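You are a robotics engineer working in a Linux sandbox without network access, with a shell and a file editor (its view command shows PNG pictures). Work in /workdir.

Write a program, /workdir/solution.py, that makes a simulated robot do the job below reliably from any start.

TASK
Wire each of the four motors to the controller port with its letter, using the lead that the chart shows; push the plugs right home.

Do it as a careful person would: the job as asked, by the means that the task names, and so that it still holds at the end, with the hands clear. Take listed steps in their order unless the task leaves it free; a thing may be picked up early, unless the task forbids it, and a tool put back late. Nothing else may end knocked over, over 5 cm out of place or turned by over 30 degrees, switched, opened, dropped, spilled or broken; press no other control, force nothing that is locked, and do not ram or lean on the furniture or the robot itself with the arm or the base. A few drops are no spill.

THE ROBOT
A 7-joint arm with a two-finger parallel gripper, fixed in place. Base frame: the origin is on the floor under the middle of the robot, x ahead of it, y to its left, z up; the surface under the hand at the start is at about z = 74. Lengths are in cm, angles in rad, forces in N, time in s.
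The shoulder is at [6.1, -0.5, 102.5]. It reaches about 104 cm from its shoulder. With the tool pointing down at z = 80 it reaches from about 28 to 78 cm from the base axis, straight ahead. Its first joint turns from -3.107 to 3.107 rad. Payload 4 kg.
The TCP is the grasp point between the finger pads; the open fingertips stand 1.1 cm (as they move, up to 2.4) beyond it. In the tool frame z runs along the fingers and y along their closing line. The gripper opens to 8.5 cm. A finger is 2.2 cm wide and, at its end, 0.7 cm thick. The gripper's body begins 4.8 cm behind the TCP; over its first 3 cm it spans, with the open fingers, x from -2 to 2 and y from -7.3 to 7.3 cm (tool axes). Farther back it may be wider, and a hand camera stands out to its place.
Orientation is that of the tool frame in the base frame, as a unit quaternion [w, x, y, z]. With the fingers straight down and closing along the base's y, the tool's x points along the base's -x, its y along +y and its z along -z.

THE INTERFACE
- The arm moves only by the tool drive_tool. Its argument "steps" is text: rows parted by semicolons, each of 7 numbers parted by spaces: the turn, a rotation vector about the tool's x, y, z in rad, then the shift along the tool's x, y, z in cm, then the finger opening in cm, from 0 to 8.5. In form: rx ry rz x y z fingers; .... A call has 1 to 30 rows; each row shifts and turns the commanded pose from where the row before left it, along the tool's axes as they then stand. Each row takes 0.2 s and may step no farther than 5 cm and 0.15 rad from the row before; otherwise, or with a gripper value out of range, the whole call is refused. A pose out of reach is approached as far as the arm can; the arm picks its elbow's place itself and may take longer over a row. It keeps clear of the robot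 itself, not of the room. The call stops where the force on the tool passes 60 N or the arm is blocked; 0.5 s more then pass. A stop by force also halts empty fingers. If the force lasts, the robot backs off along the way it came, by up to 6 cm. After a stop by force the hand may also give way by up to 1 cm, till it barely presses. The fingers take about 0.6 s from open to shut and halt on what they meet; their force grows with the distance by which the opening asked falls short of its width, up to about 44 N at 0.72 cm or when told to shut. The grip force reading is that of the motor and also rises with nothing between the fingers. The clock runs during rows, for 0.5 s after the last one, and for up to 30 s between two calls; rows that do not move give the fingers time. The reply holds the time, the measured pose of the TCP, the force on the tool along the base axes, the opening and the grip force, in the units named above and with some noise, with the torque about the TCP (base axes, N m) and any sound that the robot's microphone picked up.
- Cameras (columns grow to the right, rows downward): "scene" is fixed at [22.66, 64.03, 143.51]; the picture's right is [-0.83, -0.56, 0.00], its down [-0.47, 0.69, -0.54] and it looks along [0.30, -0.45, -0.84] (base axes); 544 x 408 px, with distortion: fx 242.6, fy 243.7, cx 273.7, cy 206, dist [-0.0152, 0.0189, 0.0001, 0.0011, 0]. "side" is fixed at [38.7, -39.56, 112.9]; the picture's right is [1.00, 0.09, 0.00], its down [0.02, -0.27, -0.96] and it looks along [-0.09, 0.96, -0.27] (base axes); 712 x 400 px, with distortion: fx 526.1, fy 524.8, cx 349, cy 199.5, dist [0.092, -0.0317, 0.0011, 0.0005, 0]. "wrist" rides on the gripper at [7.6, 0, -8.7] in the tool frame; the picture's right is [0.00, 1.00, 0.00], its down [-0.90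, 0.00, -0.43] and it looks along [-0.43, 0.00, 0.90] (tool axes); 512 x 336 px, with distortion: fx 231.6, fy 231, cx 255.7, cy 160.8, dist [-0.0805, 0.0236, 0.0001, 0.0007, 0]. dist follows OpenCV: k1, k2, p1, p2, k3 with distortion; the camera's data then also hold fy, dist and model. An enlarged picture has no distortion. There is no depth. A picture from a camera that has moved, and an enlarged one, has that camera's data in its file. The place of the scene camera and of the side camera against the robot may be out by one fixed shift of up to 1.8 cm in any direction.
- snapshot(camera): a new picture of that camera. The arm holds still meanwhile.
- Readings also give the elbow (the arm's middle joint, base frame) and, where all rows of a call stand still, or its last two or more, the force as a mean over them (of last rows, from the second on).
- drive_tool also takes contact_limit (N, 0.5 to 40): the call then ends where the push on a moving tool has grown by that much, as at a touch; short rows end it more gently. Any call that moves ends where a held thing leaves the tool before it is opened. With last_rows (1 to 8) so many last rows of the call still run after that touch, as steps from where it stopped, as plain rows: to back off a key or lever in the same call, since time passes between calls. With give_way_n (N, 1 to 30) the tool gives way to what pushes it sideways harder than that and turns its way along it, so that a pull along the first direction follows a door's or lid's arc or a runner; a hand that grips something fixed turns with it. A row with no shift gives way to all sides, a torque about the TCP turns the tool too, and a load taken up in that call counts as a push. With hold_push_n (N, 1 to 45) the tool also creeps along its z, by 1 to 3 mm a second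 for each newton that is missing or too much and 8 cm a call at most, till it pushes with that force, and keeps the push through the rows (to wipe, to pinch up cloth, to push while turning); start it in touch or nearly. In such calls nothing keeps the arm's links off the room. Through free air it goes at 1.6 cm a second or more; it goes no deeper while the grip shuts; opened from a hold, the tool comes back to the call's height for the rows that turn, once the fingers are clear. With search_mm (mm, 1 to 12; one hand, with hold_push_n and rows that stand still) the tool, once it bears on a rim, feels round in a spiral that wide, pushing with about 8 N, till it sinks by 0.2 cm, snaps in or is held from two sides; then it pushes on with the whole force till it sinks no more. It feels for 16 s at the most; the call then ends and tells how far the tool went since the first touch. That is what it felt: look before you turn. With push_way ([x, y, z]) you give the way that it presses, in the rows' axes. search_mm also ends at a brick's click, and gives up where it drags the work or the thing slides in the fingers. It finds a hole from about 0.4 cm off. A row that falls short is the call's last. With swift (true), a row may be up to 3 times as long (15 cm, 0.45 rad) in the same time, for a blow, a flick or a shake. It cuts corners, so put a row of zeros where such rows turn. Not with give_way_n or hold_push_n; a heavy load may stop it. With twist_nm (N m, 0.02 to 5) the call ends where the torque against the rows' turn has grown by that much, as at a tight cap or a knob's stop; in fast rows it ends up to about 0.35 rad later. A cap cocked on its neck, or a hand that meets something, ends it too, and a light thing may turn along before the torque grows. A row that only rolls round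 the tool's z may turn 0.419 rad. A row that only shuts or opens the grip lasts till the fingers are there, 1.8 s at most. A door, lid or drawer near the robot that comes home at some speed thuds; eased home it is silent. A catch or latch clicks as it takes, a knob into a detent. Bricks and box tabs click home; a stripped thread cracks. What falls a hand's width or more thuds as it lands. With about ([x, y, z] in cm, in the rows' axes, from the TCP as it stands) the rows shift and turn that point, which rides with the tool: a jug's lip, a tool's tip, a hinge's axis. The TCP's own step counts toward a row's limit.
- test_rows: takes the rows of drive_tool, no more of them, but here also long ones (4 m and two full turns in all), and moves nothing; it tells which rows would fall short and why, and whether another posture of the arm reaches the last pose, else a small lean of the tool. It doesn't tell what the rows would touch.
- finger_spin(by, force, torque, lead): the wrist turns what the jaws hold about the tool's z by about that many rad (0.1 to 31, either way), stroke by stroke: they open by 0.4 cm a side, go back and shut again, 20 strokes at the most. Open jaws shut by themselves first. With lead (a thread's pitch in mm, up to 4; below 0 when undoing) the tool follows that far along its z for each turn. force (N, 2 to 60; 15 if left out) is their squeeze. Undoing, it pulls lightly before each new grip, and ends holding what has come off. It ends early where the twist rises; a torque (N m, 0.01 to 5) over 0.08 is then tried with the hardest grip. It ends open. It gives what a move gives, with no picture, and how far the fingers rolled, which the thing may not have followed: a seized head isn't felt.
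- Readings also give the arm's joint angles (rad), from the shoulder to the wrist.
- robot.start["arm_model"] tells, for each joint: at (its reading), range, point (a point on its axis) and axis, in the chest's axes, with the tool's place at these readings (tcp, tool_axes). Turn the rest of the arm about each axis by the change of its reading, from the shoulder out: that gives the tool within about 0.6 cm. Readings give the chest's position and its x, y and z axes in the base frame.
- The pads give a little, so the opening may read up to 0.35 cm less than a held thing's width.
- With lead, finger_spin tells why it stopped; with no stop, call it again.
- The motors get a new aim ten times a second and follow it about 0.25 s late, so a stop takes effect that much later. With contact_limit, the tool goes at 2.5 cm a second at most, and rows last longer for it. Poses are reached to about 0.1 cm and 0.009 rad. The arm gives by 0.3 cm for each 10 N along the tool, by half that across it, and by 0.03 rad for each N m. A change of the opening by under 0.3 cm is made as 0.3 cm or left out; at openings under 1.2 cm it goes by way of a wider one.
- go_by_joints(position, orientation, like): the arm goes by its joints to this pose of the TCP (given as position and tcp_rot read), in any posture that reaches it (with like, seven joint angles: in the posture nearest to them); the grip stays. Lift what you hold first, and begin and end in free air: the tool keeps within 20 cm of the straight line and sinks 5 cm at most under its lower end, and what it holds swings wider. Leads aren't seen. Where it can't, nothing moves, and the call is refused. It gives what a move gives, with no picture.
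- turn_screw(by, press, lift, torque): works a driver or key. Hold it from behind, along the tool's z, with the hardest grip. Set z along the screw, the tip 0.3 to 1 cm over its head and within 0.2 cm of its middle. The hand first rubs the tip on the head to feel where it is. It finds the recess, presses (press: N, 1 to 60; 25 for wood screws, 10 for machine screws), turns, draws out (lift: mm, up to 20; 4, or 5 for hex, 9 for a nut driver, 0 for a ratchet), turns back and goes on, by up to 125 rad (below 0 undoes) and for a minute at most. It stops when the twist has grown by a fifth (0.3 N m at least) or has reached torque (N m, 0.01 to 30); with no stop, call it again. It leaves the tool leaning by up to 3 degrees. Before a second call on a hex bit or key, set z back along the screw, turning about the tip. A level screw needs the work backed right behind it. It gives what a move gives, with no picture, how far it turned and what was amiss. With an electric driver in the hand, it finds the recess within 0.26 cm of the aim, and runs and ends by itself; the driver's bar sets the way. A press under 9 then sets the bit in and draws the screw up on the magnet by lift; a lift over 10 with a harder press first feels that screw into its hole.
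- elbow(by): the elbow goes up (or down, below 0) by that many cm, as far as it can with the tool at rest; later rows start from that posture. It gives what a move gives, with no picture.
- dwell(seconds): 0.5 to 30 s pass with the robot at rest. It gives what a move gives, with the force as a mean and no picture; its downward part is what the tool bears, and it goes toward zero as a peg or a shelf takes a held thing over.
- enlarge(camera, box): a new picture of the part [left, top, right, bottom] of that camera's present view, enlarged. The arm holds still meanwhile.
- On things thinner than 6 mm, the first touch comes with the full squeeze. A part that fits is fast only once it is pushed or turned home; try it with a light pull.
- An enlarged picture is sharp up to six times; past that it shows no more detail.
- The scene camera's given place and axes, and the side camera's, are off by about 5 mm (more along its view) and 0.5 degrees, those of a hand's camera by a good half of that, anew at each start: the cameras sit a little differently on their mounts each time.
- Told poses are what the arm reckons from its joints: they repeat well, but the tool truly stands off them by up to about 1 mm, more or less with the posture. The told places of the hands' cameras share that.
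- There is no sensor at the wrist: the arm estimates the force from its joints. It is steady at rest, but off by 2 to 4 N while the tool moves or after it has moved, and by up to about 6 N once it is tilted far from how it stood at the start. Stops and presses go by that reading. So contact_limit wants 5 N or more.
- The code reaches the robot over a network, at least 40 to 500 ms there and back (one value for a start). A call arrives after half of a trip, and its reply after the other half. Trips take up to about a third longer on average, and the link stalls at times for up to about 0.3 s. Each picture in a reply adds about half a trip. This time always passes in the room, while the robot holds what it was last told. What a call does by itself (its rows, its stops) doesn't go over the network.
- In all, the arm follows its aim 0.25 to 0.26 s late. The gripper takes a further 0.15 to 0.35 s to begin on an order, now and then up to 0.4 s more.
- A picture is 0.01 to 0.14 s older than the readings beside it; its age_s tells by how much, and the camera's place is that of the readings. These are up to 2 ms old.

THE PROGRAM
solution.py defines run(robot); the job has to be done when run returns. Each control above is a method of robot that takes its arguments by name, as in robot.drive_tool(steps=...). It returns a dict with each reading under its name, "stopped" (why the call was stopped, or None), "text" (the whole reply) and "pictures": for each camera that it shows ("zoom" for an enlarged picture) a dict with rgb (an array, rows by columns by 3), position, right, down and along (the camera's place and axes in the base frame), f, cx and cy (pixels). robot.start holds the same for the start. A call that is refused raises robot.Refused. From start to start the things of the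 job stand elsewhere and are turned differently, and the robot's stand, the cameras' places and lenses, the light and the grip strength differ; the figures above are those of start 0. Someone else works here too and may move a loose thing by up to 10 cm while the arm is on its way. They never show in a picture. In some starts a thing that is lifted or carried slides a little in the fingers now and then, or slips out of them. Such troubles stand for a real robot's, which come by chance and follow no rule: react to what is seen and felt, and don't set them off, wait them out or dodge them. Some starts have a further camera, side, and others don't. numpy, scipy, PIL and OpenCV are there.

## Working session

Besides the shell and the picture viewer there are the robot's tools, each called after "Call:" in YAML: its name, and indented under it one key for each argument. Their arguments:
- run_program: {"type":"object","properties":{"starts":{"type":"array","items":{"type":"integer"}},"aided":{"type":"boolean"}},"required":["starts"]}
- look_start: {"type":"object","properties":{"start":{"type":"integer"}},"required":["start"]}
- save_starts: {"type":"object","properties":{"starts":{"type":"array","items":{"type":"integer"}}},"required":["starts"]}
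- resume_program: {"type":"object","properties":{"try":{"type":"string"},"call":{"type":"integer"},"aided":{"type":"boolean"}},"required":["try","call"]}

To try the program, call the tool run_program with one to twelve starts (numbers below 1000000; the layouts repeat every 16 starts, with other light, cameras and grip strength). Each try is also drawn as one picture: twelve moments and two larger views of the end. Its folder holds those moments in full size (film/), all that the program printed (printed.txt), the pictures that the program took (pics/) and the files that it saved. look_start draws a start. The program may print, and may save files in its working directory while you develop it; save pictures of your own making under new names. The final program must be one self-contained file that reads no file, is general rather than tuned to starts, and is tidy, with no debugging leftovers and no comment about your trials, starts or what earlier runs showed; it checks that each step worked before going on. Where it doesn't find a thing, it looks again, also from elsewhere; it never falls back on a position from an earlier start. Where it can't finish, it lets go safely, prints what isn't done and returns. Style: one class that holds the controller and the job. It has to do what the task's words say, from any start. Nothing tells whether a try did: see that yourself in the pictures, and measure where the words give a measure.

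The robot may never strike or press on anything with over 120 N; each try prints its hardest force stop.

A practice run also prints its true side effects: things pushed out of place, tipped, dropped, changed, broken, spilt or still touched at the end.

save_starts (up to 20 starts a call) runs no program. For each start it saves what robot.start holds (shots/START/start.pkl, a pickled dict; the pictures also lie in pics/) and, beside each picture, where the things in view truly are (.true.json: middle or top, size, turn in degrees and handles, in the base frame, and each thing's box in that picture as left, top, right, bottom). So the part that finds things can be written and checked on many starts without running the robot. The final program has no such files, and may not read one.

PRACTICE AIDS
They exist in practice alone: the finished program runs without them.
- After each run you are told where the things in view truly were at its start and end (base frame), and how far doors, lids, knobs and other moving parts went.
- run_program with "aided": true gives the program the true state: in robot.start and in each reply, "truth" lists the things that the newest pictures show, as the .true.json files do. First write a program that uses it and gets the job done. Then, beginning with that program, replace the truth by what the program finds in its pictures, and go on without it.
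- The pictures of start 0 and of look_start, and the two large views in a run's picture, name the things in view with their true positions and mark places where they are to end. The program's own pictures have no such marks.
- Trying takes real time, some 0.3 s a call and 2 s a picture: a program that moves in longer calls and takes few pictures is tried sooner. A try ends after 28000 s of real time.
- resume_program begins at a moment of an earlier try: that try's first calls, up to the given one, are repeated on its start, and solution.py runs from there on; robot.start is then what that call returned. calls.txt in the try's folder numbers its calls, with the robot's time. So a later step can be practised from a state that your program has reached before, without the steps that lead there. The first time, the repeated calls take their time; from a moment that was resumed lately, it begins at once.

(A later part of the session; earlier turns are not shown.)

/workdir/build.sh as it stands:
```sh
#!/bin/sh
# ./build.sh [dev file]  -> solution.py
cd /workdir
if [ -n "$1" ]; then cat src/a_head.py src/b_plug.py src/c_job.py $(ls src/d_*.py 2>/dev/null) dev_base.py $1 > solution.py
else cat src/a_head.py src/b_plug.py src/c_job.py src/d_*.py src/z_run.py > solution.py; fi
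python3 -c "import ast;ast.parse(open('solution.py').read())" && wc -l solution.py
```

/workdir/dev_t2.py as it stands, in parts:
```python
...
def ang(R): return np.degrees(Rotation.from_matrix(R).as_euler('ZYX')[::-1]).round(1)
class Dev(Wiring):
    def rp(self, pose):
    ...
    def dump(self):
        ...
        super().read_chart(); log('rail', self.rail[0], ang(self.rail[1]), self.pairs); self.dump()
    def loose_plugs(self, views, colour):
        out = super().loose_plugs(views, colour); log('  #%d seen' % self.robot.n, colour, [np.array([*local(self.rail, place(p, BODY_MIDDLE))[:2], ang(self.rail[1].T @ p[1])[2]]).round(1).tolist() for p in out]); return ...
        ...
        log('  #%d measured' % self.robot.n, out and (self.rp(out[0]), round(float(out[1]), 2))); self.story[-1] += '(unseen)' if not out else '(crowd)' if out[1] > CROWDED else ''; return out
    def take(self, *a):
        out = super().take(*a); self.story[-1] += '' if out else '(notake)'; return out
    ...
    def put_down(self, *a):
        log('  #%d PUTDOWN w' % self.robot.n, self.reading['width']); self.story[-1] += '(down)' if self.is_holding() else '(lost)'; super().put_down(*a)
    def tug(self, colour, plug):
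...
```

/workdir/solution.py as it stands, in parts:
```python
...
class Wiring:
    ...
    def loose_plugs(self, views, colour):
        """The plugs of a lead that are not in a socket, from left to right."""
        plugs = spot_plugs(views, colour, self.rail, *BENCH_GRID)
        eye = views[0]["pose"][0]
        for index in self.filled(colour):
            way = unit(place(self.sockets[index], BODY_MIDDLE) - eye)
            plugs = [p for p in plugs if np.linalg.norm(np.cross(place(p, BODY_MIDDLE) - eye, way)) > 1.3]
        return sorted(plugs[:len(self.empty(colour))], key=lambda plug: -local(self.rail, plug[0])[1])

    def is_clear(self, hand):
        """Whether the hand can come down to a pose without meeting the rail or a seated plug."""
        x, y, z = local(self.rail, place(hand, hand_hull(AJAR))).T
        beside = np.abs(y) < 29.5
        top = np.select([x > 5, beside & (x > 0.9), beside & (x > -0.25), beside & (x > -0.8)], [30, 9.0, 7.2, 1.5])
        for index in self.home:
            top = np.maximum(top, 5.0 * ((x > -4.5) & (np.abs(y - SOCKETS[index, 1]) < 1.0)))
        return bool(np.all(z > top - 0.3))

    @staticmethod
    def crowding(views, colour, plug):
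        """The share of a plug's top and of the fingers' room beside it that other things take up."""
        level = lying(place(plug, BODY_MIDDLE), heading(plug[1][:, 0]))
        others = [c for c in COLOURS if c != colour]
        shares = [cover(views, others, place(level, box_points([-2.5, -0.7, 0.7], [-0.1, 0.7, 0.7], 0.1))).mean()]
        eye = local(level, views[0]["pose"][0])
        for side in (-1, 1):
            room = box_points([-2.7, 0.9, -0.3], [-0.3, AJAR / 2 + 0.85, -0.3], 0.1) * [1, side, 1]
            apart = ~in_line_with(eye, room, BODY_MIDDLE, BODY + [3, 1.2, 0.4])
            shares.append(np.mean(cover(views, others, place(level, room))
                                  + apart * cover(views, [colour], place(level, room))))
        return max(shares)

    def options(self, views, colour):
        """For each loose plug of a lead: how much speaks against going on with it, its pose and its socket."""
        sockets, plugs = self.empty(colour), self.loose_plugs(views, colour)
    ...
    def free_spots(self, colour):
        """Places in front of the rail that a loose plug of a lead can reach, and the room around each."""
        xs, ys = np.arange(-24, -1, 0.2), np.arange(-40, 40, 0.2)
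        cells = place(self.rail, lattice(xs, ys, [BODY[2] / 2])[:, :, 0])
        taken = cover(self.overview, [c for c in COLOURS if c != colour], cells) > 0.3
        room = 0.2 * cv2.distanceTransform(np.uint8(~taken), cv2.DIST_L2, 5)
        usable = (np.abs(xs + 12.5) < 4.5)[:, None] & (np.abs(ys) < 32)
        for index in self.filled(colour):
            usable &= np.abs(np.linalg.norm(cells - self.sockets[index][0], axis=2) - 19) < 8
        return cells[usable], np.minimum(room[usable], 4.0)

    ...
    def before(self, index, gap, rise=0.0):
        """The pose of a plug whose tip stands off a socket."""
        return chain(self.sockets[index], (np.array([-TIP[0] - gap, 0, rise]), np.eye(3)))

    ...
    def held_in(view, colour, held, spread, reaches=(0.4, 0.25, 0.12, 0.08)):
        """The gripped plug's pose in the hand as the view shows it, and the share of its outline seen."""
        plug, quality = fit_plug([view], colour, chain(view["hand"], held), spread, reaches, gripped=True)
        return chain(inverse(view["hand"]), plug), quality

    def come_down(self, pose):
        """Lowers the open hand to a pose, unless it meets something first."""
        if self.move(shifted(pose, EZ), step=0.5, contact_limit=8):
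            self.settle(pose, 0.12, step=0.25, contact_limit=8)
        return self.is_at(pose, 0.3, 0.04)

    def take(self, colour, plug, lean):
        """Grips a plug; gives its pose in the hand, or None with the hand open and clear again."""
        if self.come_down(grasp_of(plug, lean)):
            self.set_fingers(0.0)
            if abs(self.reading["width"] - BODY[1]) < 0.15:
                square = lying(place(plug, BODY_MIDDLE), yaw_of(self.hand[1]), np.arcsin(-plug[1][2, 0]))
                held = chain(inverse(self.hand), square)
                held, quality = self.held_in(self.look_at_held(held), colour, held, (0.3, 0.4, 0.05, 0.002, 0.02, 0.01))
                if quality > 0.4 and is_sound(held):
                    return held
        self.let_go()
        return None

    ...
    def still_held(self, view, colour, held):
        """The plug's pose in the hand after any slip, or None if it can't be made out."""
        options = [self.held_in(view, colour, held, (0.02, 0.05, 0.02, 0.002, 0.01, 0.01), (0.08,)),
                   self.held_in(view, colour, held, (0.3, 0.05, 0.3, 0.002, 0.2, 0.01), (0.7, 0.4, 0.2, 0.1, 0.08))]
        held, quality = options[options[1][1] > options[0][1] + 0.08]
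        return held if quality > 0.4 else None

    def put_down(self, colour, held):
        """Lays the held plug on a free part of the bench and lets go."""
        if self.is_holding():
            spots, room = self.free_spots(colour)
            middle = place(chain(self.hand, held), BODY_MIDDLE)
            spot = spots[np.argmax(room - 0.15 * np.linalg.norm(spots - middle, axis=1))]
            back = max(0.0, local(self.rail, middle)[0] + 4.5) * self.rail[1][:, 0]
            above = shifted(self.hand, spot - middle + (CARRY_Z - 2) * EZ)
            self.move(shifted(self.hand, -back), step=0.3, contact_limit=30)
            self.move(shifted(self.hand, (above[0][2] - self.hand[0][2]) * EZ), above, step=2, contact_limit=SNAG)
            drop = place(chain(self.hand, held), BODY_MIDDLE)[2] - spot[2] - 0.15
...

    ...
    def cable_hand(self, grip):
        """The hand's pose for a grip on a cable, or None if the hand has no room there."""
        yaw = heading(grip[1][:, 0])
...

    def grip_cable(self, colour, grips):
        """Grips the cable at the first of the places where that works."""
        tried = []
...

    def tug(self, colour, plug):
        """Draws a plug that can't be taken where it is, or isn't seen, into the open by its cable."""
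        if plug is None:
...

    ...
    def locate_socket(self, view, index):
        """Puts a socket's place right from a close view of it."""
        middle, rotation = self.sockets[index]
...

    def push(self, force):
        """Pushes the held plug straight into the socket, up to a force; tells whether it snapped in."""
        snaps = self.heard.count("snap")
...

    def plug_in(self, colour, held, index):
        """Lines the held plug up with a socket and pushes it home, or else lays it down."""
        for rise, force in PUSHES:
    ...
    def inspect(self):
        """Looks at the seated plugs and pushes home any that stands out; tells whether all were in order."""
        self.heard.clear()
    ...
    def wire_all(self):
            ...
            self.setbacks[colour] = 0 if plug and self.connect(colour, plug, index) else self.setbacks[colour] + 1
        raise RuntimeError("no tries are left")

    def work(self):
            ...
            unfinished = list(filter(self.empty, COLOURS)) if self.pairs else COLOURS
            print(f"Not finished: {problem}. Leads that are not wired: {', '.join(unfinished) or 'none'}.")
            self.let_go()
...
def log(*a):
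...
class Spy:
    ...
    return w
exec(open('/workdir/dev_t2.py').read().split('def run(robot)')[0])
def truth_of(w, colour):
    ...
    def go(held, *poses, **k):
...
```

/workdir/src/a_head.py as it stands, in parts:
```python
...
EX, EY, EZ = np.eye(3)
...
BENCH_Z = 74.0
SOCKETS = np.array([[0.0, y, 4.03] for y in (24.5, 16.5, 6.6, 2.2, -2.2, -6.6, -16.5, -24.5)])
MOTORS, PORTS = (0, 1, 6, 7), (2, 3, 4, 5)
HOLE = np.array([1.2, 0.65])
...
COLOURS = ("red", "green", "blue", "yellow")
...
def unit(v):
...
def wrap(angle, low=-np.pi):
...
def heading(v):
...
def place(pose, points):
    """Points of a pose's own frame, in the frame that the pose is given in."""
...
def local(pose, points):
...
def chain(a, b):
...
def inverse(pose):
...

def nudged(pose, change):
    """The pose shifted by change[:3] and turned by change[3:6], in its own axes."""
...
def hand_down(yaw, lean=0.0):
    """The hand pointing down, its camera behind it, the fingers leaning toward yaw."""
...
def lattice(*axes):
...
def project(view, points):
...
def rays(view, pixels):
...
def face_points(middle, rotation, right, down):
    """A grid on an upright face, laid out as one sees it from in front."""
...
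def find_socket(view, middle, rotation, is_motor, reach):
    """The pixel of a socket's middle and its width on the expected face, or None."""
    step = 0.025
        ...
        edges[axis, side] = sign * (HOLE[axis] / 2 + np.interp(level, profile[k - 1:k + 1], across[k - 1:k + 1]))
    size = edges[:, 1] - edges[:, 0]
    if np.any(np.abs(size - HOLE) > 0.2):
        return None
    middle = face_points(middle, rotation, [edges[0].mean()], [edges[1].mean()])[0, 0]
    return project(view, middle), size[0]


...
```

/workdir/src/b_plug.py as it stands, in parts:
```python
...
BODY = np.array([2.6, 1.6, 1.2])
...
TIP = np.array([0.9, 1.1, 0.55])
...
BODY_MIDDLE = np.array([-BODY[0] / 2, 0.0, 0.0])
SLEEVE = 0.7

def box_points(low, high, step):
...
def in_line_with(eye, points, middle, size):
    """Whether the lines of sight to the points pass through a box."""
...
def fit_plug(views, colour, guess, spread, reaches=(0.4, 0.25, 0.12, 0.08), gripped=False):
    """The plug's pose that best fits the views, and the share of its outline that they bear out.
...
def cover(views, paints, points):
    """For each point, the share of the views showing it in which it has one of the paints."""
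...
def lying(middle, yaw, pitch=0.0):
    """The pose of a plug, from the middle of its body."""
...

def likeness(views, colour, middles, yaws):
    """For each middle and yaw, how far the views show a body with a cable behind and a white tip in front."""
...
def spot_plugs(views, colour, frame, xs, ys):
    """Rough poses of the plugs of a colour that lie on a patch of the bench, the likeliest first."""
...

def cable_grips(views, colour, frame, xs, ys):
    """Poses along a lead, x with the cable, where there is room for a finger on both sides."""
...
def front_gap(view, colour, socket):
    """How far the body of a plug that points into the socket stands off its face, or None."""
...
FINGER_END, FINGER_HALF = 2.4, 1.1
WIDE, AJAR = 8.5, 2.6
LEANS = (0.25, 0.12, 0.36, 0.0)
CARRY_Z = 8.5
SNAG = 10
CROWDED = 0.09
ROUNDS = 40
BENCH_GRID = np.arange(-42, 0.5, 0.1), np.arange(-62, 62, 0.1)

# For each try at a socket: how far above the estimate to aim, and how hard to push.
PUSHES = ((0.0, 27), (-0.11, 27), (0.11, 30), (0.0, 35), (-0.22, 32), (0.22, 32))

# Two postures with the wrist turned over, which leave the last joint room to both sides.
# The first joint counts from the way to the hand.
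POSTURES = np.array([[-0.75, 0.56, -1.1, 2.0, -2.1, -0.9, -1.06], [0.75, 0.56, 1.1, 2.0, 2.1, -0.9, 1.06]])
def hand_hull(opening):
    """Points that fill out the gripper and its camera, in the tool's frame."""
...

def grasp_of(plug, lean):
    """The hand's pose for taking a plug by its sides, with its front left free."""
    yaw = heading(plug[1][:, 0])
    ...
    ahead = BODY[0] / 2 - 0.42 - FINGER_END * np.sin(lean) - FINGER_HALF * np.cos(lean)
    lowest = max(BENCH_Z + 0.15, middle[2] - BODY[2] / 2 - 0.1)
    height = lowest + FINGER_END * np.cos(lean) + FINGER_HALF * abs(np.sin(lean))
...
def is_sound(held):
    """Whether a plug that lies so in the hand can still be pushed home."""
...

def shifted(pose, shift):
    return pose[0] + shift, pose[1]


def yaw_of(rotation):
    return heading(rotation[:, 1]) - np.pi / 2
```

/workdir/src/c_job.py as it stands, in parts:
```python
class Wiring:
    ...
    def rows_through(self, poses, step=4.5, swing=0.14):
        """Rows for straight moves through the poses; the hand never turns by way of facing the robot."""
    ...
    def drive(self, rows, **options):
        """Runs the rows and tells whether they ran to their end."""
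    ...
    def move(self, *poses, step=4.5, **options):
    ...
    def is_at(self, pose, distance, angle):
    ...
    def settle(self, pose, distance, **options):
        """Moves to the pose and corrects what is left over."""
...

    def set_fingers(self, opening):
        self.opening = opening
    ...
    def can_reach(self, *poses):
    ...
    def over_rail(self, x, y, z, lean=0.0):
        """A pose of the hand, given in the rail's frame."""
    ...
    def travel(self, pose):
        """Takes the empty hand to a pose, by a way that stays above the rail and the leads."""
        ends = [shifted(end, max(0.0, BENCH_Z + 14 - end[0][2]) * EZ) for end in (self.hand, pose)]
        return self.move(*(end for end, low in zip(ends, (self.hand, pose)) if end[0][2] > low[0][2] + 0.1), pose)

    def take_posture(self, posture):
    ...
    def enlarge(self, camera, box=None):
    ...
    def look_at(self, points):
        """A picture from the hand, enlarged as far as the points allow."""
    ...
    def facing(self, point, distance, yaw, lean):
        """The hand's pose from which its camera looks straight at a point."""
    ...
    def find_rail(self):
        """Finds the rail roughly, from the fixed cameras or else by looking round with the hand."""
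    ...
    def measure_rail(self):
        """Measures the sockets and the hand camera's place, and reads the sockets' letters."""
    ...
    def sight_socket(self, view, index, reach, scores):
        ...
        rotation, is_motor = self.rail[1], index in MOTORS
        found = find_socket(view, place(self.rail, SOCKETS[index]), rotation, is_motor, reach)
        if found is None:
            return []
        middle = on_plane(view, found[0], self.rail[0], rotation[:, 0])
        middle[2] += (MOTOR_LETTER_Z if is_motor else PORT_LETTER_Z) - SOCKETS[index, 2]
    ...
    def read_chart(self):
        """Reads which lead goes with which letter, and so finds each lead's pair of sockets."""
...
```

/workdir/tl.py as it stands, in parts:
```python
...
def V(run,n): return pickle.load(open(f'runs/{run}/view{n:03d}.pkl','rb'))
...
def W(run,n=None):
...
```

```bash
cd /workdir && cp -r src src_v2 && python3 - <<'E'
s=open('src/b_plug.py').read()
s=s.replace('''CARRY_Z = 8.5
SNAG = 10
CROWDED = 0.09
ROUNDS = 40
''','''SNAG = 10
ROUNDS = 40

# Heights above the bench: of a carried plug, of one whose whole lead hangs clear, and of the free hand.
CARRY_Z, HOIST_Z, TRAVEL_Z = 8.5, 44.0, 14.0

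# How far from the middle of the rail a plug is clear of all wired leads, and how far out it is set aside.
OUTSIDE, ASIDE = 29.0, 44.0

''')
s=s.replace('''def grasp_of(plug, lean):
    """The hand's pose for taking a plug by its sides, with its front left free."""''','''def grasp_of(plug, lean, over_cable=False):
    """The hand's pose for taking a plug by its sides, with its front left free."""''')
s=s.replace("max(BENCH_Z + 0.15, middle[2] - BODY[2] / 2 - 0.1)","max(BENCH_Z + (0.42 if over_cable else 0.15), middle[2] - BODY[2] / 2 - 0.1)")
s=s.replace('''def cable_grips(''','''def crowding(views, colour, plug):
    """The shares of a plug's top, and of the fingers' room beside it, that cables or other plugs take up."""
    level = levelled(plug)
    others = [c for c in COLOURS if c != colour]
    top = place(level, box_points([-2.6, -0.7, 0.75], [0.6, 0.7, 0.75], 0.1))
    sides = []
    for side in (-1, 1):
        room = box_points([-2.9, 0.9, -0.35], [-0.3, 2.15, -0.35], 0.1) * [1, side, 1]
        apart = ~in_line_with(local(level, views[-1]["pose"][0]), room, BODY_MIDDLE, BODY + [3, 1.2, 0.4])
        room = place(level, room)
        sides.append(np.mean((cover(views, others, room) > 0.7) | apart & (cover(views, [colour], room) > 0.7)))
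    return np.mean(cover(views, others, top) > 0.7), max(sides)


def cable_grips(''')
s=s.replace('''def likeness(''','''def levelled(plug):
    return lying(place(plug, BODY_MIDDLE), heading(plug[1][:, 0]))


def likeness(''')
s=s.replace('''def shifted(pose, shift):
    return pose[0] + shift, pose[1]


def yaw_of(rotation):
    return heading(rotation[:, 1]) - np.pi / 2
''','''def yaw_of(rotation):
    return heading(rotation[:, 1]) - np.pi / 2
''')
open('src/b_plug.py','w').write(s)

s=open('src/a_head.py').read()
s=s.replace('''def nudged(pose, change):''','''def shifted(pose, shift):
    return pose[0] + shift, pose[1]


def raised(pose, height):
    """The pose moved straight up or down to a height above the bench."""
    return shifted(pose, (BENCH_Z + height - pose[0][2]) * EZ)


def nudged(pose, change):''')
s=s.replace('''"""The pixel of a socket's middle and its width on the expected face, or None."""''','''"""The pixel of the middle of a socket that is looked for within reach of a point, or None."""''')
s=s.replace('''    size = edges[:, 1] - edges[:, 0]
    if np.any(np.abs(size - HOLE) > 0.2):
        return None
    middle = face_points(middle, rotation, [edges[0].mean()], [edges[1].mean()])[0, 0]
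    return project(view, middle), size[0]
''','''    if np.any(np.abs(edges[:, 1] - edges[:, 0] - HOLE) > 0.2):
        return None
    return project(view, face_points(middle, rotation, [edges[0].mean()], [edges[1].mean()])[0, 0])
''')
open('src/a_head.py','w').write(s)

s=open('src/c_job.py').read()
s=s.replace("found[0]","pixel").replace("found = find_socket","pixel = find_socket").replace("if found is None:","if pixel is None:")
s=s.replace('''    def set_fingers(self''','''    def ease(self, *poses):
        """Moves slowly through the poses; backs off where a lead holds the hand, and tries that stretch once more."""
        for pose in poses:
            for _ in range(2):
                start, width = self.hand[0], self.reading["width"]
                if self.drive(self.rows_through([pose], 1.5), contact_limit=SNAG):
                    break
                if self.reading["width"] < width / 2:
                    return False
                back = start - self.hand[0]
                self.move(shifted(self.hand, back * 2.5 / max(2.5, np.linalg.norm(back))), step=1)
            else:
                return False
        return self.is_at(poses[-1], 0.8, 0.08)

    def set_fingers(self''')
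s=s.replace('''        ends = [shifted(end, max(0.0, BENCH_Z + 14 - end[0][2]) * EZ) for end in (self.hand, pose)]
        return self.move(*(end for end, low in zip(ends, (self.hand, pose)) if end[0][2] > low[0][2] + 0.1), pose)
''','''        low = [end for end in (self.hand, pose) if end[0][2] < BENCH_Z + TRAVEL_Z - 0.3]
        return self.move(*(raised(end, TRAVEL_Z) for end in low), pose)

    def let_go(self):
        """Opens the fingers and draws the hand up, working it free of any cable that clings to it."""
        self.set_fingers(AJAR)
        self.move(shifted(self.hand, 0.6 * EZ))
        for sidestep in ([2, 0, 0], [-3, 2, 0], [0, -4, 0], [0, 0, 0]):
            if self.hand[0][2] > BENCH_Z + TRAVEL_Z or self.ease(raised(self.hand, TRAVEL_Z)):
                return
            self.ease(shifted(self.hand, self.rail[1] @ sidestep))
''')
open('src/c_job.py','w').write(s)
E
cat > src/d_work.py <<'E'

    # ------------------------------------------------------------------------ choosing a plug

    def filled(self, colour):
        return [index for index in self.pairs[colour] if index in self.home]

    def empty(self, colour):
        return [index for index in self.pairs[colour] if index not in self.home]

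    def span(self, colour):
        """The least and the greatest y of a lead's sockets."""
        return np.sort(SOCKETS[self.pairs[colour], 1])

    def y_of(self, plug):
        return local(self.rail, plug[0])[1]

    def loose_plugs(self, views, colour):
        """The plugs of a lead that are not in a socket, from left to right."""
        plugs = spot_plugs(views, colour, self.rail, *BENCH_GRID)
        eye = views[0]["pose"][0]
        for index in self.filled(colour):
            way = unit(place(self.sockets[index], BODY_MIDDLE) - eye)
            plugs = [p for p in plugs if np.linalg.norm(np.cross(place(p, BODY_MIDDLE) - eye, way)) > 1.3]
        return sorted(plugs[:len(self.empty(colour))], key=self.y_of, reverse=True)

    def survey(self):
        """The loose plugs of each unfinished lead; looks from further places while some are missing."""
        loose = {colour: [] for colour in filter(self.empty, COLOURS)}
        height, width = self.lens["rgb"].shape[:2]
        self.opening, self.overview = WIDE, []
        for x, y in ((-12, 0), (-14, 24), (-14, -24), (-22, 0)):
            self.travel(self.over_rail(x, y, 31))
            views = [self.enlarge("wrist", (left * width, 0, (left + 0.54) * width, 0.64 * height)) for left in (0, 0.46)]
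            self.overview += views
            for colour in loose:
                if len(loose[colour]) < len(self.empty(colour)):
                    loose[colour] = max(loose[colour], self.loose_plugs(views, colour), key=len)
            if sum(map(len, loose.values())) == len(SOCKETS) - len(self.home):
                break
        return loose

    def is_clear(self, hand):
        """Whether the hand can come down to a pose without meeting the rail or a seated plug."""
        x, y, z = local(self.rail, place(hand, hand_hull(AJAR))).T
        beside = np.abs(y) < 29.5
        top = np.select([x > 5, beside & (x > 0.9), beside & (x > -0.25), beside & (x > -0.8)], [30, 9.0, 7.2, 1.5])
        for index in self.home:
            top = np.maximum(top, 5.0 * ((x > -4.5) & (np.abs(y - SOCKETS[index, 1]) < 1.0)))
        return bool(np.all(z > top - 0.3))

    def farthest_lead(self, loose):
        """The lead that lies outermost on the side away from its sockets, and so has to cross the others."""
        lead_over = {}
        for colour, plugs in loose.items():
            away = -np.sign(self.span(colour).sum())
            own = [away * self.y_of(plug) for plug in plugs]
            others = [away * self.y_of(plug) for other in loose if other != colour for plug in loose[other]]
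            if not self.filled(colour) and own and np.mean(own) > 6:
                lead_over[colour] = max(own) - max(others, default=0) + 6
        return max((colour for colour in lead_over if lead_over[colour] > 0), key=lead_over.get, default=None)

    def burial(self, colour, loose):
        """How much it would hinder the loose plugs of other leads if this one were wired over them."""
        low, high = self.span(colour)
        cost = 0
        for other in loose.keys() - {colour}:
            nested = low < self.span(other).mean() < high and np.ptp(self.span(other)) < high - low
            cost += sum(low - 3.5 < self.y_of(plug) < high + 3.5 for plug in loose[other]) * (1 if nested else 3)
        return cost

    def trouble(self, colour, plug):
        """How much speaks against taking a plug where it lies."""
        awkward = not (34 < np.linalg.norm(plug[0][:2]) < 82 and self.is_clear(grasp_of(plug, LEANS[0])))
        top, beside = crowding(self.overview[:2], colour, plug)
        return 2.5 * self.setbacks[colour] + 5 * awkward + min(7, 50 * top + 5 * beside)

    def moves(self, loose):
        """All that could be done next: its cost, the lead, the plug, its socket if any, and the plug's ways."""
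        crosser = self.farthest_lead(loose)
        if crosser:
            away = -np.sign(self.span(crosser).sum())
            port = min(self.pairs[crosser], key=lambda index: abs(SOCKETS[index, 1]))
            plugs = sorted(loose[crosser], key=lambda plug: -away * self.y_of(plug))
            for rank, plug in enumerate(plugs):
                cost = self.trouble(crosser, plug) + 9 * rank + 14 * (len(loose) > 1)
                yield cost, crosser, plug, port, self.ways_over(plug, port) + [self.way_in(port)]
            if len(loose) > 1 and away * self.y_of(plugs[0]) < OUTSIDE:
                ways = [[self.plug_at(-13, away * y, CARRY_Z - 2)] for y in (ASIDE, ASIDE - 5)]
                yield self.trouble(crosser, plugs[0]), crosser, plugs[0], None, ways
            else:
                loose = {colour: plugs for colour, plugs in loose.items() if colour != crosser}
        for colour in sorted(loose.keys() - {crosser}):
            sockets, plugs = self.empty(colour), loose[colour]
            cost = 4 * (len(sockets) - len(plugs)) + (0 if self.filled(colour) else 2 + self.burial(colour, loose))
            if not plugs:
                yield cost + 12 + 2.5 * self.setbacks[colour], colour, None, None, []
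            if len(plugs) == 1:
                sockets = [min(sockets, key=lambda index: abs(SOCKETS[index, 1] - self.y_of(plugs[0])))]
            trip = np.mean([SOCKETS[index, 1] - self.y_of(plug) for index, plug in zip(sockets, plugs)] or [0])
            for side, (index, plug) in enumerate(zip(sockets, plugs)):
                trails = len(plugs) == 2 and (trip > 0) == (side == 1)
                detour = (0.02 + 0.1 * trails) * abs(trip)
                yield cost + detour + self.trouble(colour, plug), colour, plug, index, [self.way_in(index)]

    def free_spots(self, colour):
        """Places in front of the rail that a loose plug of a lead can reach, and the room around each."""
        xs, ys = np.arange(-24, -1, 0.2), np.arange(-50, 50, 0.2)
        cells = place(self.rail, lattice(xs, ys, [BODY[2] / 2])[:, :, 0])
        taken = cover(self.overview, [c for c in COLOURS if c != colour], cells) > 0.2
        room = 0.2 * cv2.distanceTransform(np.uint8(~taken), cv2.DIST_L2, 5)
        usable = (np.abs(xs + 12.5) < 4.5)[:, None] & (np.abs(ys) < ASIDE)
        for index in self.filled(colour):
            usable &= np.abs(np.linalg.norm(cells - self.sockets[index][0], axis=2) - 19) < 8
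        return cells[usable], np.minimum(room[usable], 4.0)

    # ------------------------------------------------------------------------ the ways of a plug

    def plug_at(self, x, y, z, nose_up=0.0):
        """The pose of a plug that points at the rail, given in the rail's frame."""
        return chain(self.rail, lying(np.array([x, y, z]), 0.0, -nose_up))

    def before(self, index, gap, rise=0.0):
        """The pose of a plug whose tip stands off a socket."""
        return chain(self.sockets[index], (np.array([-TIP[0] - gap, 0, rise]), np.eye(3)))

    def lifted(self, plug):
        """A plug's pose when it has been lifted above the leads and is clear of the rail."""
        return raised(shifted(plug, -max(0.0, local(self.rail, plug[0])[0] + 4) * self.rail[1][:, 0]), CARRY_Z)

    def way_in(self, index):
        return [raised(self.before(index, 3.5), CARRY_Z), self.before(index, 1.8)]

    def ways_over(self, plug, index):
        """Ways that draw a lead out sideways, hoist it over the others and lay its far plug down beyond them."""
        side = np.sign(self.y_of(plug))
        out = side * np.clip(abs(self.y_of(plug)), 39, ASIDE)
        return [[self.plug_at(-13, out, CARRY_Z), self.plug_at(-13, out, HOIST_Z, nose_up),
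                 self.plug_at(-11, -37 * side, HOIST_Z, nose_up), self.plug_at(-11, -37 * side, HOIST_Z - 9, nose_up),
                 self.plug_at(-9, -14 * side, 20), *self.way_in(index)] for nose_up in (0.45, 0.8)]

    def plan(self, plug, ways):
        """The lean with which the arm can take the plug, and the first way that it can then go; or None."""
        leans = [lean for lean in LEANS if self.is_clear(grasp_of(plug, lean))]
        swing = wrap(heading(plug[1][:, 0]) - heading(plug[0]))
        for posture in (self.posture, int(swing < 0)) if leans else ():
            if posture != self.posture:
                self.take_posture(posture)
            for way, lean in itertools.product(ways, leans):
                grasp = grasp_of(plug, lean)
                path = [self.lifted(plug), *way, chain(way[-1], (3.8 * EX, np.eye(3)))]
                if self.can_reach(shifted(grasp, 9 * EZ), grasp, *(chain(p, chain(inverse(plug), grasp)) for p in path)):
                    return lean, way
        return None

    def carry(self, held, way):
        """Takes the held plug along a way; only where its lead hangs clear does it go at full pace."""
        self.move(shifted(self.hand, 0.6 * EZ))
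        last = chain(self.hand, held)
        for pose in (self.lifted(last), *way):
            hangs_clear = min(last[0][2], pose[0][2]) > BENCH_Z + HOIST_Z - 1
            goal, last = chain(pose, inverse(held)), pose
            if not (self.move(goal, step=2.2) if hangs_clear else self.ease(goal)):
                return False
        return self.is_holding()

    # ------------------------------------------------------------------------ taking a plug

    def look_down_on(self, point, radius):
        return self.look_at(point + box_points([-radius, -radius, 0], [radius, radius, 0], 99))

    def measure_plug(self, colour, plug, lean):
        """A loose plug's pose from two close looks, and those views; None if it isn't there."""
        middle = place(plug, BODY_MIDDLE)
        self.opening = AJAR
        self.travel(shifted(grasp_of(plug, lean), 11 * EZ + 2 * plug[1][:, 0]))
        views = [self.look_down_on(middle, 4.2)]
        span = np.arange(-5, 5, 0.05)
        found = spot_plugs(views, colour, (np.array([*middle[:2], BENCH_Z]), np.eye(3)), span, span)
        closest = min(found, key=lambda p: np.linalg.norm(place(p, BODY_MIDDLE) - middle), default=None)
        if closest is None or closest[1][:, 0] @ plug[1][:, 0] < 0.85:
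            return None
        plug, _ = fit_plug(views, colour, closest, [0.5, 0.5, 0.1, 0.2, 0.05, 0.3])
        if not self.is_clear(grasp_of(plug, lean)):
            return plug, views
        self.move(shifted(grasp_of(plug, lean), 5.5 * EZ))
        views.append(self.look_down_on(place(plug, BODY_MIDDLE), 2.6))
        plug, quality = fit_plug(views, colour, plug, [0.5, 0.5, 0.4, 0.3, 0.15, 0.2])
        return (plug, views) if quality > 0.3 else None

    def look_at_held(self, held, beyond=0.0):
        corners = box_points([-BODY[0] - 0.5, -1, -0.8], [TIP[0] + beyond, 1, 0.6], 99)
        return self.look_at(place(chain(self.hand, held), corners))

    @staticmethod
    def held_in(view, colour, held, spread, reaches=(0.4, 0.25, 0.12, 0.08)):
        """The gripped plug's pose in the hand as the view shows it, and the share of its outline seen."""
        plug, quality = fit_plug([view], colour, chain(view["hand"], held), spread, reaches, gripped=True)
        return chain(inverse(view["hand"]), plug), quality

    def come_down(self, pose):
        """Lowers the open hand to a pose, unless it meets something first."""
        if self.move(shifted(pose, EZ), step=0.5, contact_limit=8):
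            self.settle(pose, 0.12, step=0.25, contact_limit=8)
        return self.is_at(pose, 0.3, 0.04)

    def take(self, colour, plug, grasp):
        """Grips a plug; gives its pose in the hand, or None with the hand open and clear again."""
        if self.come_down(grasp):
            self.set_fingers(0.0)
            if abs(self.reading["width"] - BODY[1]) < 0.15:
                square = lying(place(plug, BODY_MIDDLE), yaw_of(self.hand[1]), np.arcsin(-plug[1][2, 0]))
                held = chain(inverse(self.hand), square)
                held, quality = self.held_in(self.look_at_held(held), colour, held, (0.3, 0.4, 0.05, 0.002, 0.02, 0.01))
                if quality > 0.4 and is_sound(held):
                    return held
        self.let_go()
        return None

    def is_holding(self):
        return abs(self.reading["width"] - BODY[1]) < 0.25

    def still_held(self, view, colour, held):
        """The plug's pose in the hand after any slip, or None if it can't be made out."""
        options = [self.held_in(view, colour, held, (0.02, 0.05, 0.02, 0.002, 0.01, 0.01), (0.08,)),
                   self.held_in(view, colour, held, (0.3, 0.05, 0.3, 0.002, 0.2, 0.01), (0.7, 0.4, 0.2, 0.1, 0.08))]
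        held, quality = options[options[1][1] > options[0][1] + 0.08]
        return held if quality > 0.4 else None

    def put_down(self, colour, held):
        """Lays the held plug on a free part of the bench and lets go."""
        if self.is_holding():
            spots, room = self.free_spots(colour)
            middle = place(chain(self.hand, held), BODY_MIDDLE)
            spot = spots[np.argmax(room - 0.15 * np.linalg.norm(spots - middle, axis=1))]
            back = max(0.0, local(self.rail, middle)[0] + 4.5) * self.rail[1][:, 0]
            self.move(shifted(self.hand, -back), step=0.3, contact_limit=30)
            above = chain(self.plug_at(*local(self.rail, spot)[:2], CARRY_Z - 2), inverse(held))
            self.ease(shifted(self.hand, max(0.0, above[0][2] - self.hand[0][2]) * EZ), above)
            drop = place(chain(self.hand, held), BODY_MIDDLE)[2] - spot[2] - 0.15
            self.move(shifted(self.hand, -drop * EZ), step=0.4, contact_limit=8)
        self.let_go()

    # ------------------------------------------------------------------------ freeing a plug

    def cable_hand(self, grip):
        """The hand's pose for a grip on a cable, or None if the hand has no room there."""
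        yaw = heading(grip[1][:, 0])
        yaw += np.pi * (grip[1][:, 0] @ self.rail[1][:, 0] < 0)
        hand = np.array([*grip[0][:2], BENCH_Z + FINGER_END + 0.08]), hand_down(yaw)
        return hand if self.is_clear(hand) else None

    def grip_cable(self, colour, grips):
        """Grips the cable at the first of the places where that works."""
        tried = []
        for grip in grips:
            hand = self.cable_hand(grip)
            if len(tried) > 5 or hand is None or any(np.linalg.norm(grip[0] - other) < 2 for other in tried):
                continue
            tried.append(grip[0])
            if not self.can_reach(shifted(hand, 9 * EZ), hand):
                continue
            self.opening = AJAR - 0.4
            self.travel(shifted(hand, 9 * EZ))
            span = np.arange(-2.5, 2.5, 0.05)
            close = cable_grips([self.look_down_on(grip[0], 4)], colour, shifted(grip, -0.25 * EZ), span, span)
            hand = close and self.cable_hand(min(close, key=lambda other: np.linalg.norm(other[0] - grip[0])))
            if hand and self.move(shifted(hand, 6 * EZ)):
                if self.come_down(hand):
                    self.set_fingers(0.0)
                    if 0.1 < self.reading["width"] < 0.45:
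                        return True
                self.let_go()
        return False

    def is_enclosed(self, point):
        """Whether a point lies within the loop of a wired lead."""
        x, y, _ = local(self.rail, point)
        spans = [self.span(colour) for colour in COLOURS if not self.empty(colour)]
        return any(low - 1 < y < high + 1 and x > 0.5 * (high - low) - 25 for low, high in spans)

    def tug(self, colour, plug):
        """Draws a plug that can't be taken where it is, or isn't seen, into the open by its cable."""
        ends = [self.sockets[index][0] for index in self.filled(colour)]
        grips = [grip for grip in cable_grips(self.overview[:2], colour, self.rail, *BENCH_GRID)
                 if all(np.linalg.norm(grip[0] - end) > 11 for end in ends)]
        if not grips:
            return
        if plug is None:
            anchor = ends[0] if ends else place(self.rail, [-12, 0, 0])
            stuck = root = max((grip[0] for grip in grips), key=lambda point: np.linalg.norm(point - anchor))
        else:
            stuck, root = place(plug, BODY_MIDDLE), place(plug, -(BODY[0] + SLEEVE + 2) * EX)
        grips.sort(key=lambda grip: np.linalg.norm(grip[0] - root) + 8 * self.is_enclosed(grip[0]))
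        if not self.grip_cable(colour, grips):
            return
        start = self.hand
        spots, room = self.free_spots(colour)
        shifts = (spots - stuck) * [1, 1, 0]
        lengths = np.linalg.norm(shifts, axis=1)
        outward = unit((start[0] - stuck) * [1, 1, 0] + 1e-6)
        merit = room - 0.12 * np.abs(lengths - 7) + 1.5 * shifts @ outward / (lengths + 1) - 3 * (lengths < 3)
        merit -= np.maximum(0, np.abs(local(self.rail, start[0] + shifts)[:, 0] + 17) - 11)
        for end in ends:
            slack = LEAD_LENGTH - 1.3 * np.linalg.norm(start[0] - stuck)
            merit -= np.maximum(0, np.linalg.norm(start[0] + shifts - end, axis=1) - slack)
        shift = shifts[np.argmax(merit)]
        self.move(shifted(start, 0.6 * EZ))
        self.ease(shifted(start, 3 * EZ + 2.5 * outward * (plug is not None)), shifted(start, shift + 5.5 * EZ))
        self.move(raised(self.hand, FINGER_END + 0.8), step=0.5, contact_limit=8)
        self.let_go()

    # ------------------------------------------------------------------------ plugging in

    def locate_socket(self, view, index):
        """Puts a socket's place right from a close view of it."""
        middle, rotation = self.sockets[index]
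        pixel = find_socket(view, middle, rotation, index in MOTORS, 0.4)
        if pixel is not None:
            eye, way = view["pose"][0], unit(rays(view, pixel))
            self.sockets[index] = eye + way * ((middle - eye) @ way), rotation

    def push(self, force):
        """Pushes the held plug straight into the socket, up to a force; tells whether it snapped in."""
        snaps = self.heard.count("snap")
        self.move(shifted(self.hand, 3.5 * self.rail[1][:, 0]), step=0.12, contact_limit=force)
        return self.heard.count("snap") > snaps

    def plug_in(self, colour, held, index):
        """Lines the held plug up with a socket and pushes it home, or else lays it down."""
        for rise, force in PUSHES:
            if not self.is_at(chain(self.before(index, 1.8), inverse(held)), 0.4, 0.05):
                self.move(chain(self.before(index, 1.8), inverse(held)), step=0.4, contact_limit=30)
            view = self.look_at_held(held, 2.6)
            seen = self.still_held(view, colour, held) if self.is_holding() else None
            held = seen or held
            if seen is None or not is_sound(held):
                break
            self.locate_socket(view, index)
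            self.settle(chain(self.before(index, 0.35, rise), inverse(held)), 0.05, step=0.4, contact_limit=SNAG)
            snapped = self.push(force)
            gap = front_gap(self.look_at_held(held), colour, self.sockets[index])
            if snapped or (gap is not None and gap < 0.02):
                self.home[index] = colour
                self.let_go()
                return True
        self.put_down(colour, held)
        return False

    def convey(self, colour, plug, index, ways):
        """Takes a plug to its socket, or sets it aside if none is given; where it can't, it makes that easier."""
        planned = plug and self.plan(plug, ways)
        if not planned:
            self.tug(colour, plug)
            return False
        lean, way = planned
        measured = self.measure_plug(colour, plug, lean)
        if measured is None:
            if self.setbacks[colour] % 3 == 2:
                self.tug(colour, plug)
            return False
        plug, views = measured
        top, beside = crowding(views, colour, plug)
        grasp = grasp_of(plug, lean, over_cable=beside > 0.02)
        held = top < 0.05 and self.is_clear(grasp) and self.take(colour, plug, grasp)
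        if not held:
            self.tug(colour, plug)
            return False
        arrived = self.carry(held, way)
        if arrived and index is not None:
            return self.plug_in(colour, held, index)
        self.put_down(colour, held)
        return arrived

    def standing_out(self, view, index):
        """How far a plug stands out of its socket; None if it is gone."""
        colour, socket = self.home[index], self.sockets[index]
        top = place(socket, box_points([-2.4, -0.5, BODY[2] / 2], [-1.4, 0.5, BODY[2] / 2], 0.1))
        return (front_gap(view, colour, socket) or 0.0) if cover([view], [colour], top).mean() > 0.3 else None

    def inspect(self):
        """Looks at the seated plugs and pushes home any that stands out; tells whether all were in order."""
        self.heard.clear()
        faults = {}
        for group in (MOTORS[:2], PORTS, MOTORS[2:]):
            seated = [index for index in group if index in self.home]
            if seated:
                self.opening = WIDE
                self.travel(self.facing(place(self.rail, SOCKETS[list(group)].mean(axis=0)), 23, 0.0, 0.2))
                corners = box_points([-4, -1.5, 0], [1, 1.5, 0], 9)
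                view = self.look_at(place(self.rail, SOCKETS[list(group), None] + corners))
                gaps = {index: self.standing_out(view, index) for index in seated}
                faults.update({index: gap for index, gap in gaps.items() if gap is None or gap > 0.2})
        for index, gap in faults.items():
            colour = self.home.pop(index)
            if gap is not None:
                plug = self.before(index, gap - TIP[0])
                grasp = grasp_of(plug, LEANS[0])
                self.opening = AJAR
                self.travel(shifted(grasp, 4 * EZ))
                held = self.take(colour, plug, grasp)
                if held:
                    self.plug_in(colour, held, index)
        return not faults

    # ------------------------------------------------------------------------ the job

    def wire_all(self):
        self.find_rail()
        self.measure_rail()
        self.read_chart()
        for _ in range(ROUNDS):
            if len(self.home) == len(SOCKETS) or "pop" in self.heard:
                if self.inspect() and len(self.home) == len(SOCKETS):
                    return
                continue
            _, colour, plug, index, ways = min(self.moves(self.survey()), key=lambda move: move[0])
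            self.setbacks[colour] = 0 if self.convey(colour, plug, index, ways) else self.setbacks[colour] + 1
        raise RuntimeError("no tries are left")

    def work(self):
        try:
            self.wire_all()
        except (RuntimeError, self.robot.Refused) as problem:
            unfinished = list(filter(self.empty, COLOURS)) if self.pairs else COLOURS
            print(f"Not finished: {problem}. Leads that are not wired: {', '.join(unfinished) or 'none'}.")
            self.let_go()
        if self.rail:
            self.travel(self.over_rail(-10, 0, 28))
E
sed -i 's/^SLEEVE = 0.7$/SLEEVE = 0.7\nLEAD_LENGTH = 35.0/' src/b_plug.py
python3 - <<'E'
s=open('/workdir/dev_t2.py').read()
a=s.index("    def loose_plugs("); b=s.index("    def take(")
s=s[:a]+'''    def survey(self):
        out = super().survey(); log('  #%d seen' % self.robot.n, ' '.join(c[0] + str([np.array([*local(self.rail, place(p, BODY_MIDDLE))[:2], ang(self.rail[1].T @ p[1])[2]]).round().astype(int).tolist() for p in ps]).replace(' ', '') for c, ps in out.items())); return out
    def moves(self, loose):
        out = list(super().moves(loose)); log('  costs', ' '.join('%s%s:%.1f' % (m[1][0], m[3], m[0]) for m in sorted(out, key=lambda m: m[0]))); return out
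    def convey(self, colour, plug, index, ways):
        log('CONVEY #%d t=%s' % (self.robot.n, self.reading['clock']), colour, index, plug and self.rp(plug)); self.dump(); self.story.append(colour[0] + ('>' if index is None else str(index)))
        ok = super().convey(colour, plug, index, ways); log('  ->', 'OK' if ok else 'FAILED'); self.story[-1] += '' if ok else '!'; return ok
    def take_posture(self, p):
        super().take_posture(p); log('  posture', p, np.array(self.reading['joint angles'])); self.story[-1] += 'P'
    def plan(self, plug, ways):
        out = super().plan(plug, ways); k = out and [w is out[1] for w in ways].index(True); log('  lean', out and out[0], 'way', k); self.story[-1] += '(noplan)' if not out else ('^' if len(out[1]) > 3 else '') + ("'" * k); return out
    def measure_plug(self, colour, plug, lean):
        out = super().measure_plug(colour, plug, lean); c = out and np.array(crowding(out[1], colour, out[0]))
        log('  #%d measured' % self.robot.n, out and self.rp(out[0]), c); self.story[-1] += '(unseen)' if not out else '(top)' if c[0] >= 0.05 else '~' if c[1] > 0.02 else ''; return out
    def carry(self, held, way):
        out = super().carry(held, way); self.story[-1] += '' if out else '(stopped)'; return out
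    def let_go(self):
        super().let_go(); self.story[-1] += '' if self.hand[0][2] > BENCH_Z + 13 else '(HOOKED)'
'''+s[b:]
s=s.replace("'(down)' if self.is_holding() else '(lost)'","'v' if self.is_holding() else '(lost)'")
open('/workdir/dev_t2.py','w').write(s)
E
./build.sh dev_t2.py; python3 -m pyflakes solution.py 2>/dev/null | head
```

```text
1374 solution.py
```

```bash
cd /workdir && cat > t_mv.py <<'E'
exec(open('tl.py').read())
for run,n in (('015_start6',35),('015_start6',161),('015_start3',35)):
    w=W(run,n); w.overview=[V(run,n-1),V(run,n)]
    t=time.time(); loose={c:w.loose_plugs(w.overview,c) for c in filter(w.empty,COLOURS)}
    print(w.farthest_lead(loose), [(m[1],m[3],round(m[0],1),len(m[4])) for m in sorted(w.moves(loose),key=lambda m:m[0])], round(time.time()-t,1))
    s,r=w.free_spots('blue'); print(s.shape)
E
python3 t_mv.py
```

```text
blue [('red', 2, np.float64(2.0), 1), ('red', 1, np.float64(2.0), 1), ('green', 0, np.float64(4.5), 1), ('green', 3, np.float64(6.7), 1), ('yellow', 6, np.float64(9.3), 1), ('yellow', 5, np.float64(9.5), 1), ('blue', 4, np.float64(14.0), 3), ('blue', 4, np.float64(23.0), 3)] 3.3
(19800, 3)
blue [('blue', 4, np.float64(0.0), 3), ('blue', 4, np.float64(14.0), 3)] 0.8
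(19800, 3)Traceback (most recent call last):
  File "/workdir/t_mv.py", line 3, in <module>
    w=W(run,n); w.overview=[V(run,n-1),V(run,n)]
                                       ~^^^^^^^
  File "<string>", line 5, in V
FileNotFoundError: [Errno 2] No such file or directory: 'runs/015_start3/view035.pkl'
```

Call:
run_program:
  starts: [0,12,7,3]
  aided: true

```text
start 0: the program ran to its end; ended at 956 s after 563 calls; force stops 0; side effects: none; picture: runs/021_start0/film.png
truly, at the start (base frame, cm): blue lead middle [25.1, 50.5, 74.3]; blue plug middle [23.8, 61.8, 74.6], turned -22.0 degrees; blue plug middle [34.0, 57.5, 74.6], turned -23.0 degrees; red lead middle [25.0, 43.7, 74.4]; red plug middle [25.3, 55.0, 74.6], turned -28.0 degrees; red plug middle [33.4, 50.4, 74.6], turned -24.0 degrees; green lead middle [36.3, 31.1, 74.3]; green plug middle [37.6, 42.4, 74.6], turned -35.0 degrees; green plug middle [46.6, 36.1, 74.6], turned -35.0 degrees; yellow lead middle [49.3, 30.0, 74.3]; yellow plug middle [57.5, 38.2, 74.6], turned -76.0 degrees; yellow plug middle [60.2, 27.6, 74.6], turned -76.0 degrees
truly, at the end (base frame, cm): blue lead middle [48.7, 38.3, 75.9]; blue plug middle [46.6, 51.9, 78.0], turned -43.0 degrees; blue plug middle [62.4, 36.2, 78.0], turned -45.0 degrees; red lead middle [30.0, 54.8, 76.0]; red plug middle [33.4, 65.2, 78.0], turned -45.0 degrees; red plug middle [40.4, 58.2, 78.0], turned -45.0 degrees; green lead middle [29.6, 57.0, 76.7]; green plug middle [27.7, 70.8, 78.0], turned -44.0 degrees; green plug middle [43.5, 55.1, 78.0], turned -45.0 degrees; yellow lead middle [46.5, 38.3, 76.0]; yellow plug middle [49.7, 48.9, 78.0], turned -47.0 degrees; yellow plug middle [56.7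, 41.8, 78.0], turned -45.0 degrees; wiring chart middle [57.3, 68.0, 87.3], turned -45.0 degrees
P b>v r2+ r1v! r1+ g0v! y5(tug)! g0+ g3+ y5--+ y6v! y6v! y6v! y6v! y6--+ b4^(notake)(tug)! b4^+ b7v! b7v! b7-+ I

start 12: the program ran to its end; ended at 513 s after 299 calls; force stops 0; side effects: none; picture: runs/021_start12/film.png
truly, at the start (base frame, cm): blue lead middle [29.2, 49.6, 74.3]; blue plug middle [25.1, 60.1, 74.6], turned -7.0 degrees; blue plug middle [36.0, 58.7, 74.6], turned -7.0 degrees; red lead middle [27.4, 40.5, 74.5]; red plug middle [36.5, 47.3, 74.6], turned -82.0 degrees; red plug middle [37.9, 36.3, 74.6], turned -83.0 degrees; green lead middle [36.5, 32.8, 74.3]; green plug middle [39.9, 43.7, 74.6], turned -47.0 degrees; green plug middle [47.4, 35.7, 74.6], turned -47.0 degrees; yellow lead middle [57.6, 23.1, 74.3]; yellow plug middle [54.8, 34.1, 74.6], turned -15.0 degrees; yellow plug middle [65.5, 31.3, 74.6], turned -15.0 degrees
truly, at the end (base frame, cm): blue lead middle [48.5, 38.1, 76.7]; blue plug middle [46.6, 52.0, 78.0], turned -44.0 degrees; blue plug middle [62.4, 36.2, 78.0], turned -45.0 degrees; red lead middle [30.0, 54.9, 76.0]; red plug middle [33.4, 65.2, 78.0], turned -45.0 degrees; red plug middle [40.4, 58.2, 78.0], turned -45.0 degrees; green lead middle [29.6, 57.0, 76.7]; green plug middle [27.7, 70.8, 78.0], turned -45.0 degrees; green plug middle [43.5, 55.1, 78.0], turned -45.0 degrees; yellow lead middle [46.4, 38.5, 76.0]; yellow plug middle [49.7, 48.9, 78.0], turned -45.0 degrees; yellow plug middle [56.7, 41.9, 78.0], turned -45.0 degrees; wiring chart middle [52.2, 74.4, 87.3], turned -41.0 degrees
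  c /= stddev[:, None]
  c /= stddev[None, :]
P b>v r1+ r2+ g0+ g3+ y5-+ y6(noplan)(tug)! y6+ b4^(unseen)! b4^+ b7+ I

start 7: the program ran to its end; ended at 600 s after 287 calls; force stops 0; side effects: none; picture: runs/021_start7/film.png
truly, at the start (base frame, cm): blue lead middle [21.6, 54.4, 74.3]; blue plug middle [22.6, 65.7, 74.6], turned -34.0 degrees; blue plug middle [31.7, 59.6, 74.6], turned -34.0 degrees; red lead middle [36.9, 42.1, 74.3]; red plug middle [39.3, 53.2, 74.6], turned -41.0 degrees; red plug middle [47.6, 46.0, 74.6], turned -41.0 degrees; green lead middle [35.3, 32.8, 74.4]; green plug middle [35.3, 44.2, 74.6], turned -28.0 degrees; green plug middle [44.9, 38.8, 74.6], turned -29.0 degrees; yellow lead middle [62.8, 13.7, 74.3]; yellow plug middle [66.3, 24.6, 74.6], turned -47.0 degrees; yellow plug middle [73.8, 16.5, 74.6], turned -47.0 degrees
truly, at the end (base frame, cm): blue lead middle [55.6, 31.0, 76.7]; blue plug middle [53.7, 44.9, 78.0], turned -44.0 degrees; blue plug middle [69.4, 29.1, 78.0], turned -45.0 degrees; red lead middle [37.2, 47.8, 76.1]; red plug middle [40.4, 58.1, 78.0], turned -46.0 degrees; red plug middle [47.4, 51.1, 78.0], turned -45.0 degrees; green lead middle [36.7, 49.9, 76.5]; green plug middle [34.8, 63.8, 78.0], turned -44.0 degrees; green plug middle [50.5, 48.0, 78.0], turned -46.0 degrees; yellow lead middle [53.5, 31.4, 76.0]; yellow plug middle [56.8, 41.8, 78.0], turned -45.0 degrees; yellow plug middle [63.8, 34.8, 78.0], turned -45.0 degrees; wiring chart middle [62.5, 75.2, 87.3], turned -55.0 degrees
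P y5+ y6+ g0+ g3~+ r1+ r2(noplan)(tug)! r2(top)(tug)! r2+ b4^+ b7+ I

start 3: the program ran to its end; ended at 880 s after 566 calls; force stops 0; side effects: none; picture: runs/021_start3/film.png
truly, at the start (base frame, cm): blue lead middle [24.9, 35.7, 74.3]; blue plug middle [25.7, 47.0, 74.6], turned -33.0 degrees; blue plug middle [34.9, 41.0, 74.6], turned -33.0 degrees; red lead middle [31.4, 43.4, 74.5]; red plug middle [31.7, 55.2, 74.6], turned -35.0 degrees; red plug middle [40.7, 48.9, 74.6], turned -35.0 degrees; green lead middle [45.9, 27.2, 74.3]; green plug middle [49.5, 37.9, 74.6], turned -48.0 degrees; green plug middle [56.9, 29.8, 74.6], turned -48.0 degrees; yellow lead middle [52.4, 12.3, 74.3]; yellow plug middle [54.7, 23.5, 74.6], turned -41.0 degrees; yellow plug middle [63.0, 16.3, 74.6], turned -41.0 degrees
truly, at the end (base frame, cm): blue lead middle [73.7, 15.1, 75.3]; blue plug middle [74.3, 5.6, 74.6], turned 91.0 degrees; blue plug middle [65.9, 25.5, 78.0], turned -44.0 degrees; red lead middle [34.3, 43.6, 76.1]; red plug middle [36.9, 54.6, 78.0], turned -45.0 degrees; red plug middle [43.9, 47.6, 78.0], turned -45.0 degrees; green lead middle [33.2, 46.5, 76.3]; green plug middle [31.2, 60.3, 78.0], turned -45.0 degrees; green plug middle [47.0, 44.5, 78.0], turned -45.0 degrees; yellow lead middle [49.9, 27.9, 76.0]; yellow plug middle [53.2, 38.3, 78.0], turned -45.0 degrees; yellow plug middle [60.2, 31.2, 77.9], turned -44.0 degrees; wiring chart middle [57.2, 68.2, 87.3], turned -40.0 degrees
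Not finished: no tries are left. Leads that are not wired: blue.
P b>~v r2+ r1+ g0+ g3+ y5+ y6+ b4^(stopped)v! b7v! b7+ b4(noplan)(tug)! b4(noplan)(tug)! b4(noplan)(tug)! b4(noplan)(tug)! b4(noplan)(tug)! b4(noplan)(tug)! b4(noplan)(tug)! b4(noplan)(tug)(nocable)! b4(noplan)(tug)(nocable)! b4(noplan)(tug)(nocable)! b4(noplan)(tug)(nocable)! b4(noplan)(tug)(nocable)! b4(noplan)(tug)(nocable)! b4(noplan)(tug)(nocable)!
```

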